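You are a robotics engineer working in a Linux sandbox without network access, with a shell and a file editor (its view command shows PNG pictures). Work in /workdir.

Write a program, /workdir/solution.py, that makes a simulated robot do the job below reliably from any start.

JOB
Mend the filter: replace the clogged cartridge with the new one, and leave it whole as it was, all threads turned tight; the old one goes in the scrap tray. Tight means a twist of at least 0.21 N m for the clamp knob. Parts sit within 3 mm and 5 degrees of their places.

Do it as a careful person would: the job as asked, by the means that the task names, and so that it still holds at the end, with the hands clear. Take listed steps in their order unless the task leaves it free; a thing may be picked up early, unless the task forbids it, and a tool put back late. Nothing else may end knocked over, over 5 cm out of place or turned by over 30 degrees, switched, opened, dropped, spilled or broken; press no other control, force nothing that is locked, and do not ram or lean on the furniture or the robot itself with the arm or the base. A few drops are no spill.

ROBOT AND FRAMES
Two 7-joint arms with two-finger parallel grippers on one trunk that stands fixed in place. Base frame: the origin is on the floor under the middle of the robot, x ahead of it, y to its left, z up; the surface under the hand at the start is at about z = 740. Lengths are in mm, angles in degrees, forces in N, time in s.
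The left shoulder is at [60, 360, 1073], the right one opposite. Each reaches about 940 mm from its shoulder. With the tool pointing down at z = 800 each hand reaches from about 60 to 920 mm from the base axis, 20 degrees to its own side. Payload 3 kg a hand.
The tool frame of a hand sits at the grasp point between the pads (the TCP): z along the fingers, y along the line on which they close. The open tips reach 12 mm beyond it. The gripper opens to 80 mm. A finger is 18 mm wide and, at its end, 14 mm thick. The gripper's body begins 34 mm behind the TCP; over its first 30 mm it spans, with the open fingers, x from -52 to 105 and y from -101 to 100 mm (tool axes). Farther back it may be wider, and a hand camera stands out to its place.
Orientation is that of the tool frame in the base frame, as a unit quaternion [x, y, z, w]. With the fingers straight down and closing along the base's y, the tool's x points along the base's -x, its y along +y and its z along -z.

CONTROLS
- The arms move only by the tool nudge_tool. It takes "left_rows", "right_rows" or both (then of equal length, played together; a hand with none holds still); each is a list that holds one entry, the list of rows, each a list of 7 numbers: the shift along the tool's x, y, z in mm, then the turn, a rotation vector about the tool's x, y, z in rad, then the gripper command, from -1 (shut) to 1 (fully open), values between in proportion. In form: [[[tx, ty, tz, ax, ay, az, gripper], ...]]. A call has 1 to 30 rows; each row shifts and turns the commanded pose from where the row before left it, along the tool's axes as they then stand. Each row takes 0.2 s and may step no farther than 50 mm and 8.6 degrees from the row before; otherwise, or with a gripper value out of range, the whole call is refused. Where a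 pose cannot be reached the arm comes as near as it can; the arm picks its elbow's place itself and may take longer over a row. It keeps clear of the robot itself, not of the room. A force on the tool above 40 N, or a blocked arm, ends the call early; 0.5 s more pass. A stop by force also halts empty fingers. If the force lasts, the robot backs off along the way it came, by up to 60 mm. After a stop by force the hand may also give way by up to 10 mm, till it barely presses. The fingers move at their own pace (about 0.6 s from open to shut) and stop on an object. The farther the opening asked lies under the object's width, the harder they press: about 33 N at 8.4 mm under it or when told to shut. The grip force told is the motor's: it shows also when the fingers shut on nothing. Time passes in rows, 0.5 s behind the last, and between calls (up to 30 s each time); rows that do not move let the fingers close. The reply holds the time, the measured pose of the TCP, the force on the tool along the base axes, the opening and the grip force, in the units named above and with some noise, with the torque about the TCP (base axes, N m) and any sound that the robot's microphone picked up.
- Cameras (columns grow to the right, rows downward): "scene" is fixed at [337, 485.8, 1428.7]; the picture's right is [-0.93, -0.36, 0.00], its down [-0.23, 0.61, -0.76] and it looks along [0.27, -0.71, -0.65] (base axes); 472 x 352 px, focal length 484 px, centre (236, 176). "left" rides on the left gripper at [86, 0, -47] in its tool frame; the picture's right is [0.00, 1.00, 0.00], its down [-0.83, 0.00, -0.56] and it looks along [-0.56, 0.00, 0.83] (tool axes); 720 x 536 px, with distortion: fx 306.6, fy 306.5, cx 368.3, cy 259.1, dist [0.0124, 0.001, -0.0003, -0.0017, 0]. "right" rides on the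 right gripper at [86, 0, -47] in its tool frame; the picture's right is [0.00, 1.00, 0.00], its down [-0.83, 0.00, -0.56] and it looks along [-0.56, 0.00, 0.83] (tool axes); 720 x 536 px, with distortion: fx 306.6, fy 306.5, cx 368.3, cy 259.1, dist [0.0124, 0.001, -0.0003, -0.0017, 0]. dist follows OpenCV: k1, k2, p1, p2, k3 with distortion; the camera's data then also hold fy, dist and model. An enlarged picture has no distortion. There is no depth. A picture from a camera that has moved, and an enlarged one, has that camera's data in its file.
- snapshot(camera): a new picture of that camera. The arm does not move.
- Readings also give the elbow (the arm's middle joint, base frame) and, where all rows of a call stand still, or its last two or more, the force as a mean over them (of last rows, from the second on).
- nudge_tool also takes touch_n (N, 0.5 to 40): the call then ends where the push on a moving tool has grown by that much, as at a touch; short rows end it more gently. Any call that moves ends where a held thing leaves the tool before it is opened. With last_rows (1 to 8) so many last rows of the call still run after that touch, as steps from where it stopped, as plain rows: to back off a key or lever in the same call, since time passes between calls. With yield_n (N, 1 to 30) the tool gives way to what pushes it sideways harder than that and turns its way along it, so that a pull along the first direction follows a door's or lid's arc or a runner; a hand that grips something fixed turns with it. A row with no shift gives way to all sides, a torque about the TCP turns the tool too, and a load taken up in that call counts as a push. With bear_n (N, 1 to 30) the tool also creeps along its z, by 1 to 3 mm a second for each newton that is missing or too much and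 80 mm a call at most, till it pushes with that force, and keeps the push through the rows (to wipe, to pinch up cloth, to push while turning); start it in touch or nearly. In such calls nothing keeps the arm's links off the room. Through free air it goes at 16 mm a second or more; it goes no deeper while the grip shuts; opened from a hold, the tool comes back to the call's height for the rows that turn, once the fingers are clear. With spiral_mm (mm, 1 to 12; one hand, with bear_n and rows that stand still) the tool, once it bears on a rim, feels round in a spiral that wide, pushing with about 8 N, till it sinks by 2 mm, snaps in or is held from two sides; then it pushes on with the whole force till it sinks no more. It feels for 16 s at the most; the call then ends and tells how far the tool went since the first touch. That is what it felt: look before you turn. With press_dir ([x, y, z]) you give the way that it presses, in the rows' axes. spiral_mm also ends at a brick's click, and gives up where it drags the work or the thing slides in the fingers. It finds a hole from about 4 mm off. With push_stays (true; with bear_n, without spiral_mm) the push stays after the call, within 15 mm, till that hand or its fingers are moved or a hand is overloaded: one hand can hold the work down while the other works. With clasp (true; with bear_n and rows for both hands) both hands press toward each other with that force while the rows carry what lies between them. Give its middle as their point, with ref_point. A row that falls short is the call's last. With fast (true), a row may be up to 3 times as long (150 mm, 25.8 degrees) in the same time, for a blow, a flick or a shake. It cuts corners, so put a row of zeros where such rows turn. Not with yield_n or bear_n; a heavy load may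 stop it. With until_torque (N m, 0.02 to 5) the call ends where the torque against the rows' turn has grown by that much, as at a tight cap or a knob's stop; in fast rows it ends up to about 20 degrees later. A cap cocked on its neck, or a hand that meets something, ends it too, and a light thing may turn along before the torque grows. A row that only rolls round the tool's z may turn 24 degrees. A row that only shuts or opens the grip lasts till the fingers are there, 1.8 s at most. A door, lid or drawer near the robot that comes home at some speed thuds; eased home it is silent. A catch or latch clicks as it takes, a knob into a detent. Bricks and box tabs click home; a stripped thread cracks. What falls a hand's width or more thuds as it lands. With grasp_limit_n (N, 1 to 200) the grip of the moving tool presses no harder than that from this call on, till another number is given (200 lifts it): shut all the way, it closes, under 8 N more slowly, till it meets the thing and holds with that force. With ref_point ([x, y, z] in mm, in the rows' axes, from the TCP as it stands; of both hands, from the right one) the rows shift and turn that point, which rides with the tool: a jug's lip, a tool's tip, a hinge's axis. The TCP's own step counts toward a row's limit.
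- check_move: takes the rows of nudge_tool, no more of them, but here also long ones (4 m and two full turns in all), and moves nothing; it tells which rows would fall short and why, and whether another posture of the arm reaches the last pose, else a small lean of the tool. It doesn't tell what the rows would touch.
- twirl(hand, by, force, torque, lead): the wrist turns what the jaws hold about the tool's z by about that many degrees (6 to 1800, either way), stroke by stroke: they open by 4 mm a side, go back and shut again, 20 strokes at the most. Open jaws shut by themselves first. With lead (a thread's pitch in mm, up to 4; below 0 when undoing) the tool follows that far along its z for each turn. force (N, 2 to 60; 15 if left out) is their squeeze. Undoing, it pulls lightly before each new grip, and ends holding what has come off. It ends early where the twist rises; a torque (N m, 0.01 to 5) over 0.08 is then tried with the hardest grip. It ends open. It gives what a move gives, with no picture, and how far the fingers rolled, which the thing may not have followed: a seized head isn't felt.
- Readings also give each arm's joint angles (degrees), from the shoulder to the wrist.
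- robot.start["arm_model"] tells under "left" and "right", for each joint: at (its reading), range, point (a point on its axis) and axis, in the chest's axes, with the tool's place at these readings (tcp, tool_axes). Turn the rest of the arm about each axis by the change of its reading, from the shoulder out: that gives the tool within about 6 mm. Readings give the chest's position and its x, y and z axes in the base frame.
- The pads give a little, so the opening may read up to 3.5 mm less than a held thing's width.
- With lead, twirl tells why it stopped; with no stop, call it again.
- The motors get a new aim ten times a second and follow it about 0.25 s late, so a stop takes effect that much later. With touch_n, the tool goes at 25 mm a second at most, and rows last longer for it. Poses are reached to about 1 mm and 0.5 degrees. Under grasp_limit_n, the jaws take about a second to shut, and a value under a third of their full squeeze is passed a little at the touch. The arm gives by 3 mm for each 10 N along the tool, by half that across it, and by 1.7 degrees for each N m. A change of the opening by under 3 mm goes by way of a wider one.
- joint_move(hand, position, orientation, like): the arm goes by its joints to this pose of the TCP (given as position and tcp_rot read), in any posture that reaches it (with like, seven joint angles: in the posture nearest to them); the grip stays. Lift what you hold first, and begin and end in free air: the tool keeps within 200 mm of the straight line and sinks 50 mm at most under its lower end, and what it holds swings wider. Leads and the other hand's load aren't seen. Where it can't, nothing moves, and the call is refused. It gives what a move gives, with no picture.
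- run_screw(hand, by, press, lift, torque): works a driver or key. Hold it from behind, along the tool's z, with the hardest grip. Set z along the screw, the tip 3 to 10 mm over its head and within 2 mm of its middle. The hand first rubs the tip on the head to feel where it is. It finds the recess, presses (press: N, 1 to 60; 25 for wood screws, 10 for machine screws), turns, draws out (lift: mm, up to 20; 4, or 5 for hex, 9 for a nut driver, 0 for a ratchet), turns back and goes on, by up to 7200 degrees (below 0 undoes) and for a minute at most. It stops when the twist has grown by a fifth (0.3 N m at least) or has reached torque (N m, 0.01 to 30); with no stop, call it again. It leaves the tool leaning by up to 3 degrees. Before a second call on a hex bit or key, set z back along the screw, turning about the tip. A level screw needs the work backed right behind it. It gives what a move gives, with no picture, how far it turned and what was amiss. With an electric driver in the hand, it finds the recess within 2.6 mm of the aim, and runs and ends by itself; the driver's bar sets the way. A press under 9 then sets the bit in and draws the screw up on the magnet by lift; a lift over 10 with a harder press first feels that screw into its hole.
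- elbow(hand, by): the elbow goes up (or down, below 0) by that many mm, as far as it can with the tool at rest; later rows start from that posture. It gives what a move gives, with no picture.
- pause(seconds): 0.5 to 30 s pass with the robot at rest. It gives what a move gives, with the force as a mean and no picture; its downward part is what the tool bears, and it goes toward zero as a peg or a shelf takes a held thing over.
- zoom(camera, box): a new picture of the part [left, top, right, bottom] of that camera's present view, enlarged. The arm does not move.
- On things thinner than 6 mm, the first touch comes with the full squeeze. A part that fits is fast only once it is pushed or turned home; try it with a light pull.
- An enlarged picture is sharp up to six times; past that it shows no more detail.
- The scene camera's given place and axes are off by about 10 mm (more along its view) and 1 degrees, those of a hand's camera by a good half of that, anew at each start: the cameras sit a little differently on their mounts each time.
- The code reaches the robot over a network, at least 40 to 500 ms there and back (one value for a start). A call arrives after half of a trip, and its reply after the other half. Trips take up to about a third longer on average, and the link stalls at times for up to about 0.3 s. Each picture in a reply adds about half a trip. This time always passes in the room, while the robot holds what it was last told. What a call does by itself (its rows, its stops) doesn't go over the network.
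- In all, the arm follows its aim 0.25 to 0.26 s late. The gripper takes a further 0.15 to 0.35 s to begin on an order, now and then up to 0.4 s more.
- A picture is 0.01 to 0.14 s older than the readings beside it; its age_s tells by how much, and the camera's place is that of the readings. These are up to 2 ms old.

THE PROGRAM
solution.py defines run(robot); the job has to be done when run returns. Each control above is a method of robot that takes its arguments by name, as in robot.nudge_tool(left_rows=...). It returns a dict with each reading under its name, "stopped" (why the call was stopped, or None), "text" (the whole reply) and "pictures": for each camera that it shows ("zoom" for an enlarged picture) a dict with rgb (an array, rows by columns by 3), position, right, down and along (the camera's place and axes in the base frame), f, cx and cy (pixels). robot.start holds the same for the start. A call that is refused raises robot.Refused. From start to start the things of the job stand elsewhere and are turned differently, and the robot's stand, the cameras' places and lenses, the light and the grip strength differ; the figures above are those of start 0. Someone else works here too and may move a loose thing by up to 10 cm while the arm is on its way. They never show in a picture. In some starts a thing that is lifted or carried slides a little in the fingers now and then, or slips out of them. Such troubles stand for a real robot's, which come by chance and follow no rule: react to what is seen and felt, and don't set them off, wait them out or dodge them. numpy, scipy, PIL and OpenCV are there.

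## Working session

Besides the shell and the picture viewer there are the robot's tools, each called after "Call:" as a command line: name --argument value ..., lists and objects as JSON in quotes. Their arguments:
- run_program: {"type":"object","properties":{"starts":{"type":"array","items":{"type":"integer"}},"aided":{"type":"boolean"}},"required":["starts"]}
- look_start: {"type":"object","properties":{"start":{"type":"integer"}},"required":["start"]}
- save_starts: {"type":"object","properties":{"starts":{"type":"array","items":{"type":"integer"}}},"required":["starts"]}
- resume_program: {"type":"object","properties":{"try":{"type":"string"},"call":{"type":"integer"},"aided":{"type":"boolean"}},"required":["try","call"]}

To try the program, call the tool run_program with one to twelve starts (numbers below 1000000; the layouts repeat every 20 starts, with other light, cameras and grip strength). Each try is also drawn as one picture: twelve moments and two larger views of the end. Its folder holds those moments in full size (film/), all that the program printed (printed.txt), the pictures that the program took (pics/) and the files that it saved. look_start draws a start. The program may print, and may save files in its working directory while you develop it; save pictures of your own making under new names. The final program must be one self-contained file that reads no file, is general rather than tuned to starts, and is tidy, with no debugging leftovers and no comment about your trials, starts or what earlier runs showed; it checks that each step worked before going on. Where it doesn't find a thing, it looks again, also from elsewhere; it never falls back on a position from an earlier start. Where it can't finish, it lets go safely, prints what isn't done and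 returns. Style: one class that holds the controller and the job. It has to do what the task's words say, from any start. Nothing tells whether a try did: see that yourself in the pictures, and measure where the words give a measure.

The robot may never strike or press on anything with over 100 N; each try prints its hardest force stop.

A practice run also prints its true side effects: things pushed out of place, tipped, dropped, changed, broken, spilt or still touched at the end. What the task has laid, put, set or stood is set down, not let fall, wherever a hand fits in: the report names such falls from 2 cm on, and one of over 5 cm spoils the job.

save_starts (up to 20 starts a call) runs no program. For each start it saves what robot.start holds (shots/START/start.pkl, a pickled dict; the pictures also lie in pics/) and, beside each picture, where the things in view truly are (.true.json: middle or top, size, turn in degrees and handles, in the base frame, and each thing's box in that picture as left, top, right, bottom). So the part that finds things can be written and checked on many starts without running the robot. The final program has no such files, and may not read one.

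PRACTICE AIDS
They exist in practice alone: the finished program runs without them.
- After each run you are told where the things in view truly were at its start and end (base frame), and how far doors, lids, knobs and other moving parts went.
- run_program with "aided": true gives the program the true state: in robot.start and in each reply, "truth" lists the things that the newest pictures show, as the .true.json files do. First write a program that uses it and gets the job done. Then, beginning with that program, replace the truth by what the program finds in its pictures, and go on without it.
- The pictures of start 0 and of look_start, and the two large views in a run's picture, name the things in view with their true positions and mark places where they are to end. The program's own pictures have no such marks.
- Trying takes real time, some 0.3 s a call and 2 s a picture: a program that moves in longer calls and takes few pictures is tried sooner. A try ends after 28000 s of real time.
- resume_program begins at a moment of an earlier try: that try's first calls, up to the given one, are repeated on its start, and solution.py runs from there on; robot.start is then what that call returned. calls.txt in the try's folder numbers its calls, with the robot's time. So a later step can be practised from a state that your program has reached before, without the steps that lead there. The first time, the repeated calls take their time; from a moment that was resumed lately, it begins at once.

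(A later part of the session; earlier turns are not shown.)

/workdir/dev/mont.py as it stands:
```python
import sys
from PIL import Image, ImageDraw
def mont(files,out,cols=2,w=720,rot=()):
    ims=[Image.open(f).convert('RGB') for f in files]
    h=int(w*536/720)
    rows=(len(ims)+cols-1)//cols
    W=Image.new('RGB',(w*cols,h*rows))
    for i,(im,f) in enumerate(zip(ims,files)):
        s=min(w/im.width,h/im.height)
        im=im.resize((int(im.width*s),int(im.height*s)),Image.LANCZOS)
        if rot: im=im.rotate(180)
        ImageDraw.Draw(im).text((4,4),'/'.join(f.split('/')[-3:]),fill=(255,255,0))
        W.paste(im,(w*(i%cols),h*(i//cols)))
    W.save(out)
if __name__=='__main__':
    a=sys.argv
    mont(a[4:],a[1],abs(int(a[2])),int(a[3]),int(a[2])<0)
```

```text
->[ 480 -170 1120] t 25.9 r [ 478.1 -170.4 1117.1] yt [-0. -0.] F [0.01, 0.48, -0.04] T [-0.02, 0.03, -0.01] w 79.8 0.0 j [  6 -18  17 130   6  67  20] 
->[ 560  -60 1070] t 28.9 r [ 561.1  -60.7 1069.3] yt [-54.8  -0.1] F [-0.04, 0.2, 0.08] T [-0.02, 0.0, 0.01] w 79.8 0.0 j [  6   7  26 111  -3  63  88] 
->[ 500 -130 1090] t 32.0 r [ 499.3 -130.6 1091.4] yt [  4.8 -24.8] F [0.09, 0.05, 0.14] T [0.01, 0.02, 0.04] w 79.8 0.0 j [  1   5  24 107   6  92  20] 
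->[ 560 -230 1080] t 35.8 r [ 560.  -230.4 1080.9] yt [79.9 15. ] F [0.01, -0.01, -0.38] T [-0.02, 0.02, 0.02] w 79.8 0.1 j [  0  -8  10 128  19  56 -80] 
->[ 620 -120 1060] t 39.0 r [ 620.8 -120.1 1060.6] yt [139.9  -0.1] F [0.12, -0.09, -0.19] T [0.01, -0.01, -0.01] w 79.8 0.1 j [   8   12   17  106   -4   63 -114] 
->[ 420 -400 1150] t 43.5 r [ 420.7 -399.2 1149.9] yt [0.  0.1] F [-0.6, 0.5, 0.6] T [0.02, 0.03, 0.0] w 79.8 0.0 j [-18 -36   9 141   6  75 -12]

start 10: the program ran to its end; ended at 51 s after 25 calls; force stops 0; side effects: none; picture: runs/013_start10/film.png
truly, at the start (base frame, mm): filter base middle [554.0, 55.0, 817.0], turned -168.0 degrees; new cartridge middle [506.0, 224.0, 770.0], turned -110.0 degrees; filter hood middle [554.0, 55.0, 839.0], turned -168.0 degrees; clamp knob middle [554.0, 55.0, 897.0], turned -168.0 degrees; scrap top [515.0, -205.0, 744.0], turned -90.0 degrees; yellow thermometer middle [580.0, -450.0, 861.0], turned -90.0 degrees; bulb condenser middle [666.0, -450.0, 850.0], turned -90.0 degrees; dropping funnel middle [502.0, -450.0, 846.0], turned -90.0 degrees; scrap tray middle [515.0, -205.0, 754.0], turned -90.0 degrees; leaflet middle [778.0, 67.0, 873.0], turned -76.0 degrees; glassware holder middle [580.0, -450.0, 782.0], turned -90.0 degrees
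truly, at the end (base frame, mm): filter base middle [554.0, 55.0, 817.0], turned -168.0 degrees; new cartridge middle [506.0, 224.0, 770.0], turned -110.0 degrees; filter hood middle [554.0, 55.0, 839.0], turned -168.0 degrees; clamp knob middle [554.0, 55.0, 897.0], turned -168.0 degrees; scrap top [515.0, -205.0, 744.0], turned -90.0 degrees; dropping funnel middle [502.0, -450.0, 846.0], turned -90.0 degrees; yellow thermometer middle [580.0, -450.0, 861.0], turned -90.0 degrees; bulb condenser middle [666.0, -450.0, 850.0], turned -90.0 degrees; hose plug middle [305.0, 515.0, 747.0], turned -180.0 degrees; glassware holder middle [580.0, -450.0, 782.0], turned -90.0 degrees; hose plug middle [350.0, 550.0, 747.0], turned -180.0 degrees; hose plug middle [395.0, 595.0, 747.0], turned -180.0 degrees
->[ 420  400 1150] t 2.6 l [ 420.8  400.9 1149. ] yt [-0. -0.] F [0.4, 0.3, 0.0] T [0.02, 0.0, -0.01] w 79.9 0.1 j [ -2 -36  -4 141  -2  75  -4] 
->[ 420 -400 1150] t 4.9 r [ 422.2 -400.9 1149.4] yt [0.1 0.1] F [-0.1, 0.5, -0.7] T [0.01, -0.03, -0.02] w 80.0 0.0 j [ -1 -36  -4 141  -2  75  -4] 
->[ 480  170 1120] t 8.2 l [ 481.2  168.4 1117.2] yt [0.1 0. ] F [-0.12, -0.35, -0.02] T [0.0, 0.0, -0.01] w 79.9 0.1 j [  8 -17  15 130   5  67  21] 
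->[ 560   60 1070] t 11.5 l [ 561.3   62.1 1070.4] yt [54.8 -0.2] F [0.24, -0.22, 0.24] T [0.01, 0.03, -0.01] w 79.9 0.1 j [  8   7  23 111  -3  63  88] 
->[ 500  130 1090] t 15.1 l [ 500.6  131.6 1091.3] yt [ -4.8 -25. ] F [-0.43, 0.22, 0.05] T [-0.01, 0.0, -0.02] w 79.9 0.1 j [  3   6  22 107   6  92  19] 
->[ 560  230 1080] t 19.3 l [ 559.6  228.6 1081.1] yt [-80.1  15.1] F [0.21, -0.05, 0.09] T [0.0, -0.01, 0.02] w 79.9 0.1 j [  2  -8   8 128  19  56 -80] 
->[ 620  120 1060] t 22.9 l [ 619.2  119.3 1058.6] yt [-140.    0.] F [0.02, -0.12, 0.17] T [0.03, -0.03, 0.03] w 79.9 0.1 j [   9   11   15  106   -3   63 -114] 
->[ 420  400 1150] t 27.9 l [ 418.7  399.8 1148.7] yt [ 0.1 -0.1] F [-0.2, -0.6, -0.3] T [-0.01, 0.04, 0.05] w 79.9 0.1 j [-16 -36   8 141   5  75 -11] 
->[ 480 -170 1120] t 30.6 r [ 479.5 -172.9 1123.9] yt [-0. -0.] F [0.09, 0.35, 0.05] T [-0.03, -0.01, -0.01] w 80.0 0.0 j [  8 -18  15 129   5  68  20] 
->[ 560  -60 1070] t 34.0 r [ 557.6  -61.  1070.5] yt [-55.    0.1] F [0.18, 0.11, -0.32] T [-0.03, -0.03, -0.01] w 80.0 0.0 j [  8   6  24 111  -3  63  88] 
->[ 500 -130 1090] t 37.6 r [ 498.8 -130.6 1091.1] yt [  4.9 -24.8] F [-0.08, -0.31, 0.1] T [0.02, -0.01, -0.03] w 80.0 0.0 j [  3   5  22 107   6  91  19] 
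->[ 560 -230 1080] t 41.9 r [ 559.1 -230.2 1080.3] yt [80.1 15.1] F [0.0, -0.03, -0.08] T [0.0, 0.03, 0.0] w 80.0 0.1 j [  2  -8   8 129  19  56 -80] 
->[ 620 -120 1060] t 45.4 r [ 618.4 -119.8 1059.4] yt [139.9   0. ] F [-0.07, 0.57, -0.07] T [0.0, -0.01, -0.01] w 80.0 0.2 j [   9   11   15  106   -3   63 -114] 
->[ 420 -400 1150] t 50.4 r [ 419.8 -400.8 1149.8] yt [-0.3 -0. ] F [0.5, -0.8, 0.4] T [0.01, 0.0, -0.01] w 80.0 0.0 j [-16 -36   7 141   5  75 -11]

start 11: the program ran to its end; ended at 48 s after 25 calls; force stops 0; side effects: none; picture: runs/013_start11/film.png
truly, at the start (base frame, mm): filter base middle [626.0, 21.0, 817.0], turned -166.0 degrees; new cartridge middle [593.0, 123.0, 770.0], turned -25.0 degrees; filter hood middle [626.0, 21.0, 839.0], turned -166.0 degrees; clamp knob middle [626.0, 21.0, 897.0], turned -166.0 degrees; scrap top [565.0, -155.0, 744.0], turned -90.0 degrees; dropping funnel middle [552.0, -400.0, 846.0], turned -90.0 degrees; yellow thermometer middle [630.0, -400.0, 861.0], turned -90.0 degrees; bulb condenser middle [716.0, -400.0, 850.0], turned -90.0 degrees; scrap tray middle [565.0, -155.0, 754.0], turned -90.0 degrees; glassware holder middle [630.0, -400.0, 782.0], turned -90.0 degrees
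truly, at the end (base frame, mm): filter base middle [626.0, 21.0, 817.0], turned -166.0 degrees; new cartridge middle [593.0, 123.0, 770.0], turned -25.0 degrees; filter hood middle [626.0, 21.0, 839.0], turned -166.0 degrees; clamp knob middle [626.0, 21.0, 897.0], turned -166.0 degrees; scrap top [565.0, -155.0, 744.0], turned -90.0 degrees; dropping funnel middle [552.0, -400.0, 846.0], turned -90.0 degrees; yellow thermometer middle [630.0, -400.0, 861.0], turned -90.0 degrees; bulb condenser middle [716.0, -400.0, 850.0], turned -90.0 degrees
->[ 420  400 1150] t 1.8 l [ 419.2  398.8 1148.2] yt [-0.1  0.2] F [0.3, 0.5, 0.1] T [-0.02, 0.04, 0.0] w 80.0 0.0 j [ -1 -36  -4 141  -2  75  -4] 
->[ 420 -400 1150] t 3.6 r [ 420.7 -400.1 1149.3] yt [0.  0.1] F [0.0, 0.4, 0.1] T [0.01, 0.01, 0.02] w 80.3 0.0 j [  0 -36  -5 141  -3  75  -4] 
->[ 480  170 1120] t 6.1 l [ 479.5  171.9 1120.6] yt [-0.1  0. ] F [0.21, -0.6, -0.07] T [0.0, 0.01, 0.0] w 80.0 0.0 j [  8 -18  15 130   5  68  20] 
->[ 560   60 1070] t 9.4 l [ 559.2   60.6 1068.6] yt [55.  -0.1] F [0.42, -0.45, -0.06] T [-0.01, -0.02, -0.01] w 80.0 0.0 j [  9   7  23 111  -3  63  88] 
->[ 500  130 1090] t 12.9 l [ 500.5  130.4 1091.9] yt [ -4.9 -25.2] F [-0.17, 0.46, 0.07] T [-0.02, 0.0, -0.02] w 80.0 0.1 j [  3   6  22 106   6  92  19] 
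->[ 560  230 1080] t 17.1 l [ 559.4  231.7 1080.2] yt [-80.1  15.1] F [-0.16, -0.01, 0.2] T [0.04, -0.04, -0.01] w 80.0 0.1 j [  2  -8   8 129  19  56 -80] 
->[ 620  120 1060] t 20.6 l [ 618.2  119.6 1061.4] yt [-139.7    0.1] F [0.1, -0.18, 0.27] T [0.0, -0.03, -0.01] w 80.0 0.1 j [  10   11   15  106   -3   63 -114] 
->[ 420  400 1150] t 25.5 l [ 421.8  401.2 1149.4] yt [0.1 0.2] F [0.2, 0.9, 0.2] T [-0.03, 0.05, 0.01] w 80.0 0.0 j [-16 -36   8 141   4  75 -11] 
->[ 480 -170 1120] t 28.0 r [ 480.6 -172.9 1120.2] yt [-0. -0.] F [0.21, 0.48, 0.02] T [0.02, -0.02, -0.01] w 80.3 0.1 j [  9 -18  14 130   4  68  20] 
->[ 560  -60 1070] t 31.4 r [ 559.5  -60.3 1068.4] yt [-54.9   0.1] F [0.16, 0.41, -0.27] T [0.02, -0.01, -0.01] w 80.3 0.2 j [  9   7  22 111  -3  63  88] 
->[ 500 -130 1090] t 34.9 r [ 500.3 -130.7 1089.3] yt [  4.8 -25.1] F [-0.13, -0.29, -0.13] T [0.02, 0.03, 0.01] w 80.3 0.1 j [  4   6  21 107   6  92  19] 
->[ 560 -230 1080] t 39.0 r [ 560.1 -230.  1078.7] yt [79.7 15. ] F [0.07, 0.16, -0.06] T [-0.01, -0.05, 0.01] w 80.3 0.0 j [  3  -8   8 129  18  55 -80] 
->[ 620 -120 1060] t 42.5 r [ 620.1 -120.8 1061.4] yt [140.1   0.1] F [0.25, 0.18, 0.1] T [-0.02, 0.0, 0.02] w 80.3 0.1 j [  10   11   14  106   -3   63 -115] 
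->[ 420 -400 1150] t 47.5 r [ 421.  -401.2 1148.5] yt [-0.2  0.1] F [0.0, 0.2, -0.1] T [-0.01, 0.07, 0.02] w 80.3 0.0 j [-15 -36   7 141   4  75 -11]
```

```bash
cd /workdir; ls runs/013_start2/pics | tr '\n' ' '; python3 dev/mont.py dev/m.png 4 480 $(ls runs/013_start2/pics/*.png | tail -11); cat runs/013_start2/pics/006_left.json
```

```text
000_left.json 000_left.png 000_right.json 000_right.png 000_scene.json 000_scene.png 005_left.json 005_left.png 007_left.json 007_left.png 010_left.json 010_left.png 012_left.json 012_left.png 015_left.json 015_left.png 019_right.json 019_right.png 021_right.json 021_right.png 024_right.json 024_right.png 026_right.json 026_right.png 029_right.json 029_right.png 031_scene.json 031_scene.png cat: runs/013_start2/pics/006_left.json: No such file or directory
```

View /workdir/dev/m.png

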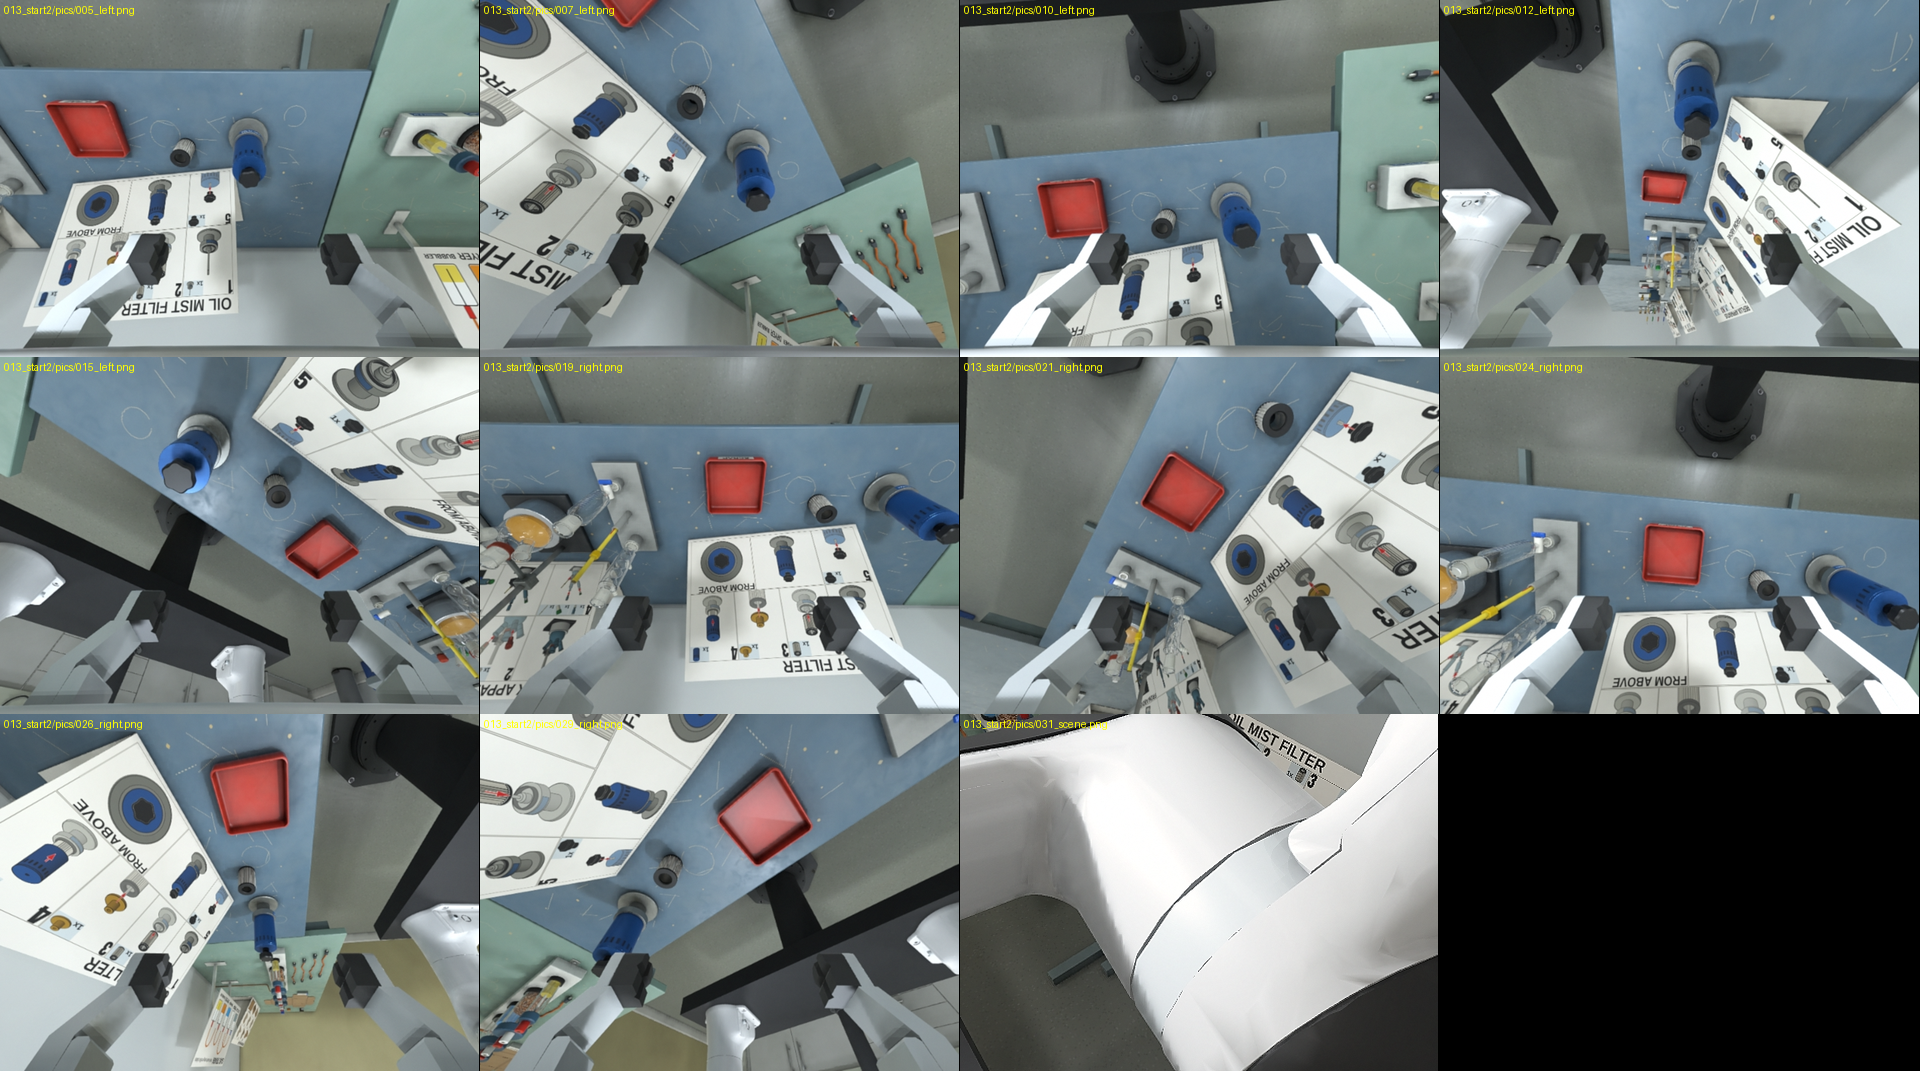

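```bash
cd /workdir; cat > dev/data.py <<'E'
import json,glob,os,numpy as np
from PIL import Image
def load(f):
    d=json.load(open(f[:-4]+'.json')); d['rgb']=np.array(Image.open(f).convert('RGB')); d['file']=f
    return d
def truth(s):
    T={}
    for c in ('scene','left','right'):
        for t in json.load(open(f'/workdir/shots/{s%20}/pics/000_{c}.true.json'))['things']: T[t['name']]=t
    return T
def survey(run):
    fs=sorted(glob.glob(f'/workdir/runs/{run}/pics/*.png'))
    out=[]
    for h in ('left','right'):
        out+=[(h,load(f)) for f in fs if f.endswith(h+'.png') and '/000_' not in f][:5]
    return out
E
cat runs/013_start2/pics/005_left.json; echo
cat > dev/cal.py <<'E'
import sys,time,itertools,cv2,numpy as np
from scipy.optimize import least_squares
from scipy.spatial.transform import Rotation
from data import *
np.set_printoptions(precision=2,suppress=True,linewidth=160)
def prep(h,p):
    R=np.c_[p['right'],p['down'],p['along']]; R=Rotation.from_matrix(R).as_matrix()
    K=np.array([[p['f'],0,p['cx']],[0,p.get('fy',p['f']),p['cy']],[0,0,1]])
    return dict(hand=h,R=R,c=np.array(p['position']),K=K,dist=np.array(p.get('dist',[0]*5),float),rgb=p['rgb'])
def calibrate(views,shift=0.0,extra=False,up=1):
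    sift=cv2.SIFT_create(2500,contrastThreshold=0.015,enable_precise_upscale=True)
    F=[]
    for v in views:
        g=cv2.cvtColor(v['rgb'],cv2.COLOR_RGB2GRAY)
        k,d=sift.detectAndCompute(g,None)
        pts=np.array([q.pt for q in k])+shift
        n=cv2.undistortPoints(pts[:,None],v['K'],v['dist'])[:,0]
        d=np.sqrt(d/d.sum(1,keepdims=True))
        F.append((np.c_[n,np.ones(len(n))],d))
    I,J,A,B=[],[],[],[]
    for i,j in itertools.combinations(range(len(views)),2):
        s=F[i][1]@F[j][1].T
        b=s.argmax(1); top=np.partition(s,-2,axis=1)[:,-2:]
        ok=(s.argmax(0)[b]==np.arange(len(b)))&(1-top[:,1]<0.7*(1-top[:,0]))
        I+=[i]*ok.sum();J+=[j]*ok.sum();A.append(F[i][0][ok]);B.append(F[j][0][b[ok]])
    I,J,A,B=np.array(I),np.array(J),np.vstack(A),np.vstack(B)
    hs=np.array([v['hand']=='right' for v in views],int)
    R0=np.array([v['R'] for v in views]);c0=np.array([v['c'] for v in views])
    def geom(x):
        x=x.reshape(2,-1)[hs]
        R=R0@Rotation.from_rotvec(x[:,3:6],degrees=True).as_matrix(); c=c0+np.einsum('nij,nj->ni',R0,x[:,:3])
        a_,b_=A,B
        if extra:
            a_=A.copy();b_=B.copy()
            a_[:,:2]=A[:,:2]*(1+x[I,6:7]/100)+x[I,7:9]/300; b_[:,:2]=B[:,:2]*(1+x[J,6:7]/100)+x[J,7:9]/300
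        a=np.einsum('nij,nj->ni',R[I],a_);b=np.einsum('nij,nj->ni',R[J],b_);t=c[J]-c[I]
        a/=np.linalg.norm(a,axis=1)[:,None];b/=np.linalg.norm(b,axis=1)[:,None]
        n=np.cross(a,b);nn=(n*n).sum(1)
        la=(np.cross(t,b)*n).sum(1)/nn;lb=(np.cross(t,a)*n).sum(1)/nn
        e=(t*n).sum(1)/np.sqrt((np.cross(t,a)**2).sum(1)+(np.cross(t,b)**2).sum(1))*306
        return e,la,lb,c[I]+a*la[:,None]
    x=np.zeros(18 if extra else 12)
    for gate in (12,4,1.5,1.0):
        e,la,lb,P=geom(x); ok=(abs(e)<gate)&(la>120)&(lb>120)&(la<1200)&(lb<1200)
        r=least_squares(lambda x:geom(x)[0][ok],x,loss='cauchy',f_scale=gate/4);x=r.x
    e,la,lb,P=geom(x)
    sd=np.sqrt(np.diag(np.linalg.inv(r.jac.T@r.jac)))*0.3
    z=P[ok&(abs(P[:,2]-740)<3)&(P[:,0]>450),2]
    return x.reshape(2,-1),sd.reshape(2,-1),ok.sum(),np.median(abs(e[ok])),np.median(z),len(z),P[ok]
if __name__=='__main__':
  for s in range(int(sys.argv[1])):
    V=[prep(*a) for a in survey(f'013_start{s}')]
    t=time.time(); x,sd,n,e,z,nz,P=calibrate(V,0.5); print(s,x[0],x[1],n,round(e,3),round(z,2),nz,round(time.time()-t,1))
    if s<3:
        print('   sd',sd[0]); x,sd,n,e,z,nz,P=calibrate(V,0.5,True); print('   ',x[0],x[1],n,round(e,3),round(z,2),sd[0,6:])
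E
cd dev; python3 cal.py 12
```

```text
{"position": [394.0, 172.5, 1165.4], "right": [0.0006, 1.0, -0.0003], "down": [0.8267, -0.0004, 0.5627], "along": [0.5627, -0.0006, -0.8267], "f": 306.6, "cx": 368.3, "cy": 259.1, "fy": 306.5, "dist": [0.0124, 0.001, -0.0003, -0.0017, 0], "model": "radial", "age_s": 0.101}
0 [ 3.9   3.83 -2.29 -0.28 -0.97 -0.43] [ 1.46  0.64 -0.72  0.02 -0.55  0.07] 2033 0.156 740.66 185 1.6
   sd [0.18 0.22 0.18 0.02 0.03 0.02]
    [ 4.15  4.25 -0.88 -0.29 -0.93 -0.45  0.34 -0.39 -0.5 ] [ 1.62  0.71 -0.6  -0.   -0.52  0.06 -0.   -0.3  -0.26] 2031 0.152 740.46 [0.12 0.21 0.22]
1 [ 0.48 -7.48 -9.18  0.28 -0.8   0.12] [-4.36  0.24  7.89 -0.41  0.49  0.11] 1289 0.171 739.8 97 1.4
   sd [0.2  0.29 0.27 0.02 0.03 0.03]
    [ 0.47 -7.35 -8.88  0.27 -0.79  0.1   0.05 -0.1  -0.23] [-4.54 -0.07  6.93 -0.46  0.5   0.09 -0.28  0.09 -0.04] 1291 0.174 739.75 [0.15 0.23 0.31]
2 [-0.17  2.41 -7.42  0.17  0.02 -0.18] [-3.63  1.54 -2.28  0.1  -0.2  -0.14] 2161 0.167 741.0 114 1.5
   sd [0.14 0.19 0.17 0.02 0.02 0.02]
    [-0.03  2.41 -8.26  0.09  0.06 -0.18 -0.27 -0.34 -0.38] [-3.56  1.36 -2.94  0.1  -0.18 -0.15 -0.2  -0.18  0.16] 2150 0.165 740.82 [0.1  0.21 0.26]
3 [ 4.05  1.62 -0.64  0.04  0.62 -0.14] [-3.37 -1.71 -6.8  -0.71 -0.06  0.02] 2463 0.171 741.63 135 1.4
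4 [ 2.11  2.39  0.07  0.31 -0.18 -0.97] [ 0.6   5.05  0.98 -0.09 -0.4  -0.28] 1285 0.185 739.74 88 1.2
5 [-5.32  3.63 12.   -0.71 -0.28  0.14] [-3.87 -4.33 -5.1   0.73 -0.23 -0.09] 1591 0.168 739.88 27 1.1
6 [ 1.5   1.02 -0.23  0.11 -0.33 -0.48] [ 4.44  2.66  6.74  0.29  0.06 -0.34] 1239 0.177 741.28 104 1.2
7 [-9.27 -4.97  1.54  0.31  0.03  0.02] [-5.33  8.78  2.16  0.26 -0.08 -0.03] 2061 0.147 741.46 302 1.3
8 [-1.81  5.97  6.69 -0.36 -0.26 -0.65] [-5.84  1.68 -2.59  0.19  0.39  0.16] 1344 0.155 739.45 70 1.3
9 [-0.54 -1.   -5.42 -1.05 -0.33  0.25] [ 3.69 -8.27  9.81 -0.14  0.46  0.11] 1718 0.152 740.8 28 1.2
10 [-6.8  -4.28  9.01  0.24 -0.64  0.01] [ 7.54 -3.43 -1.32  0.26  0.43 -0.15] 2292 0.172 740.81 77 1.3
11 [-0.16  4.2   5.14  0.33 -0.06 -0.01] [-1.06  3.69 -7.9   0.29  0.86 -0.27] 1441 0.148 740.08 80 1.2
```

```bash
cd /workdir/dev; cat > t1.py <<'E'
from cal import *
import pickle
out={};ex=[]
for s in range(12):
    V=[prep(*a) for a in survey(f'013_start{s}')]
    x=calibrate(V,0.5,True)[0]; ex+=[x[0,6:],x[1,6:]]
    r=[calibrate(V,sh) for sh in (0,0.25,0.5)]
    print(s,[(round(q[3],3),round(float(q[4]),2)) for q in r])
    out[s]=r[1][0]
print(np.mean(ex,0),np.std(ex,0))
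pickle.dump(out,open('cal13.pkl','wb'))
E
python3 t1.py | sed 's/np.float64//g'; cat ../runs/012_start0/pics/010_zoom.json; echo; cat ../runs/011_start0/pics/176_zoom.json; python3 -c "
from PIL import Image
print(Image.open('/workdir/runs/011_start0/pics/176_zoom.png').size)"; grep -n zoom ../runs/011_start0/calls.txt | tail -3
```

```text
0 [((0.152), 740.29), ((0.151), 740.46), ((0.156), 740.66)]
1 [((0.174), 739.63), ((0.173), 739.66), ((0.171), 739.8)]
2 [((0.169), 740.64), ((0.165), 740.83), ((0.167), 741.0)]
3 [((0.171), 741.51), ((0.168), 741.6), ((0.171), 741.63)]
4 [((0.189), 740.0), ((0.186), 739.95), ((0.185), 739.74)]
5 [((0.168), 739.69), ((0.166), 739.96), ((0.168), 739.88)]
6 [((0.182), 741.22), ((0.18), 741.26), ((0.177), 741.28)]
7 [((0.15), 741.13), ((0.148), 741.37), ((0.147), 741.46)]
8 [((0.154), 738.88), ((0.151), 739.13), ((0.155), 739.45)]
9 [((0.159), 740.39), ((0.154), 740.69), ((0.152), 740.8)]
10 [((0.172), 740.41), ((0.172), 740.58), ((0.172), 740.81)]
11 [((0.147), 739.46), ((0.144), 739.78), ((0.148), 740.08)]
[-0.08 -0.2  -0.12] [0.16 0.29 0.37]
{"position": [337.0, 485.8, 1428.7], "right": [-0.9336, -0.3583, 0.0], "down": [-0.2325, 0.6059, -0.7608], "along": [0.2726, -0.7103, -0.649], "f": 945.6, "cx": 228.2, "cy": 148.6, "age_s": 0.057}
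{"position": [547.1, -108.3, 978.4], "right": [0.0007, 1.0, 0.0057], "down": [0.8248, -0.0038, 0.5655], "along": [0.5655, 0.0043, -0.8248], "f": 664.6, "cx": 356.0, "cy": 386.3, "age_s": 0.029}(720, 540)
141:141 294.0 s zoom
142:142 294.9 s zoom
143:143 295.7 s zoom
```

```bash
cd /workdir/dev; cat > hm.py <<'E'
from cal import *
import pickle
from scipy import ndimage
CAL=pickle.load(open('cal13.pkl','rb'))
def views(s):
    V=[prep(*a) for a in survey(f'013_start{s}')]
    for v in V:
        x=CAL[s][int(v['hand']=='right')]
        v['c']=v['c']+v['R']@x[:3]; v['R']=v['R']@Rotation.from_rotvec(x[3:],degrees=True).as_matrix()
        v['K'][:2,2]-=0.25
        v['rgb']=cv2.undistort(v['rgb'],v['K'],v['dist'])
    return V
def project(v,P):
    q=(P-v['c'])@v['R']; z=np.maximum(q[...,2:],1e-3)
    return q[...,:2]/z*v['K'].diagonal()[:2]+v['K'][:2,2]
def sample(img,uv,fill=0):
    m=uv.reshape(-1,2).astype(np.float32); n=len(m); pad=-n%1000
    m=np.r_[m,np.zeros((pad,2),np.float32)].reshape(-1,1000,2)
    o=cv2.remap(img,m,None,cv2.INTER_LINEAR,borderValue=(fill,)*4)
    return o.reshape(-1,*img.shape[2:])[:n].reshape(*uv.shape[:-1],*img.shape[2:])
def colours(rgb):
    l=np.log(rgb.astype(np.float32)+8)
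    return np.dstack([l.mean(2),l[...,2]-l[...,0],l[...,1]-(l[...,0]+l[...,2])/2])
X,Y=np.meshgrid(np.arange(250,1000,5.),np.arange(-550,600,5.),indexing='ij')
if __name__=='__main__':
  tiles=[]
  for s in range(12):
    V=views(s); Z=np.arange(740,1060,10.)
    cnt=np.zeros((len(Z),)+X.shape); seen=cnt.copy()
    zone=(X>480)&(X<660)&(abs(Y)<300); G=np.dstack([X,Y,X*0+740])
    for h in('left','right'):
        W=[v for v in V if v['hand']==h]
        for v in W: v['col']=colours(cv2.medianBlur(v['rgb'],7))
        c=np.vstack([sample(v['col'],project(v,G[zone]),np.nan) for v in W]); c=c[np.isfinite(c[:,0])]
        b=np.median(c,0)
        for k in range(5): b=c[(np.linalg.norm((c-b)*[0.2,1,1],axis=1)<0.12)].mean(0)
        print(s,h,b,end=' ')
        for v in W:
            d=v['col']-b
            m=(abs(d[...,1])<0.16)&(abs(d[...,2])<0.06)&(d[...,0]>-0.8)&(d[...,0]<0.45)
            m=cv2.morphologyEx(m.astype(np.uint8),cv2.MORPH_OPEN,np.ones((5,5)))
            v['m']=m
            for i,z in enumerate(Z): cnt[i]+=sample(m.astype(np.float32),project(v,np.dstack([X,Y,X*0+z])))>0.5
    print()
    free=cnt>=2
    H=np.where(free.any(0),Z[free.argmax(0)],1060)
    im=cv2.applyColorMap(np.clip((H-740)*1.2,0,255).astype(np.uint8),cv2.COLORMAP_JET)
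    tiles.append(cv2.resize(im[::-1,::-1],None,fx=2,fy=2,interpolation=cv2.INTER_NEAREST))
    if s in(0,5,7,9):
        v=V[4]; o=v['rgb'][...,::-1].copy(); o[v['m']>0,1]=255; tiles.append(cv2.resize(o,tiles[0].shape[1::-1]))
  cv2.imwrite('m.png',np.vstack([np.hstack(tiles[i:i+4]) for i in range(0,16,4)]))
E
time python3 hm.py
```

```text
0 left [4.75 0.2  0.04] 0 right [4.91 0.1  0.02] 
1 left [4.53 0.27 0.02] 1 right [4.67 0.32 0.03] 
2 left [4.87 0.33 0.04] 2 right [4.87 0.31 0.04] 
3 left [4.63 0.19 0.05] 3 right [4.63 0.25 0.04] 
4 left [4.72 0.24 0.04] 4 right [4.7  0.29 0.04] 
5 left [4.48 0.37 0.04] 5 right [4.84 0.29 0.03] 
6 left [4.82 0.28 0.01] 6 right [4.76 0.34 0.03] 
7 left [4.7  0.08 0.03] 7 right [4.77 0.22 0.06] 
8 left [4.89 0.23 0.04] 8 right [4.87 0.29 0.06] 
9 left [4.48 0.32 0.04] 9 right [4.7  0.34 0.03] 
10 left [4.52 0.28 0.02] 10 right [4.69 0.34 0.03] 
11 left [4.63 0.32 0.05] 11 right [4.84 0.29 0.03] 
real	0m13.606s
user	0m13.628s
sys	0m0.440s
```

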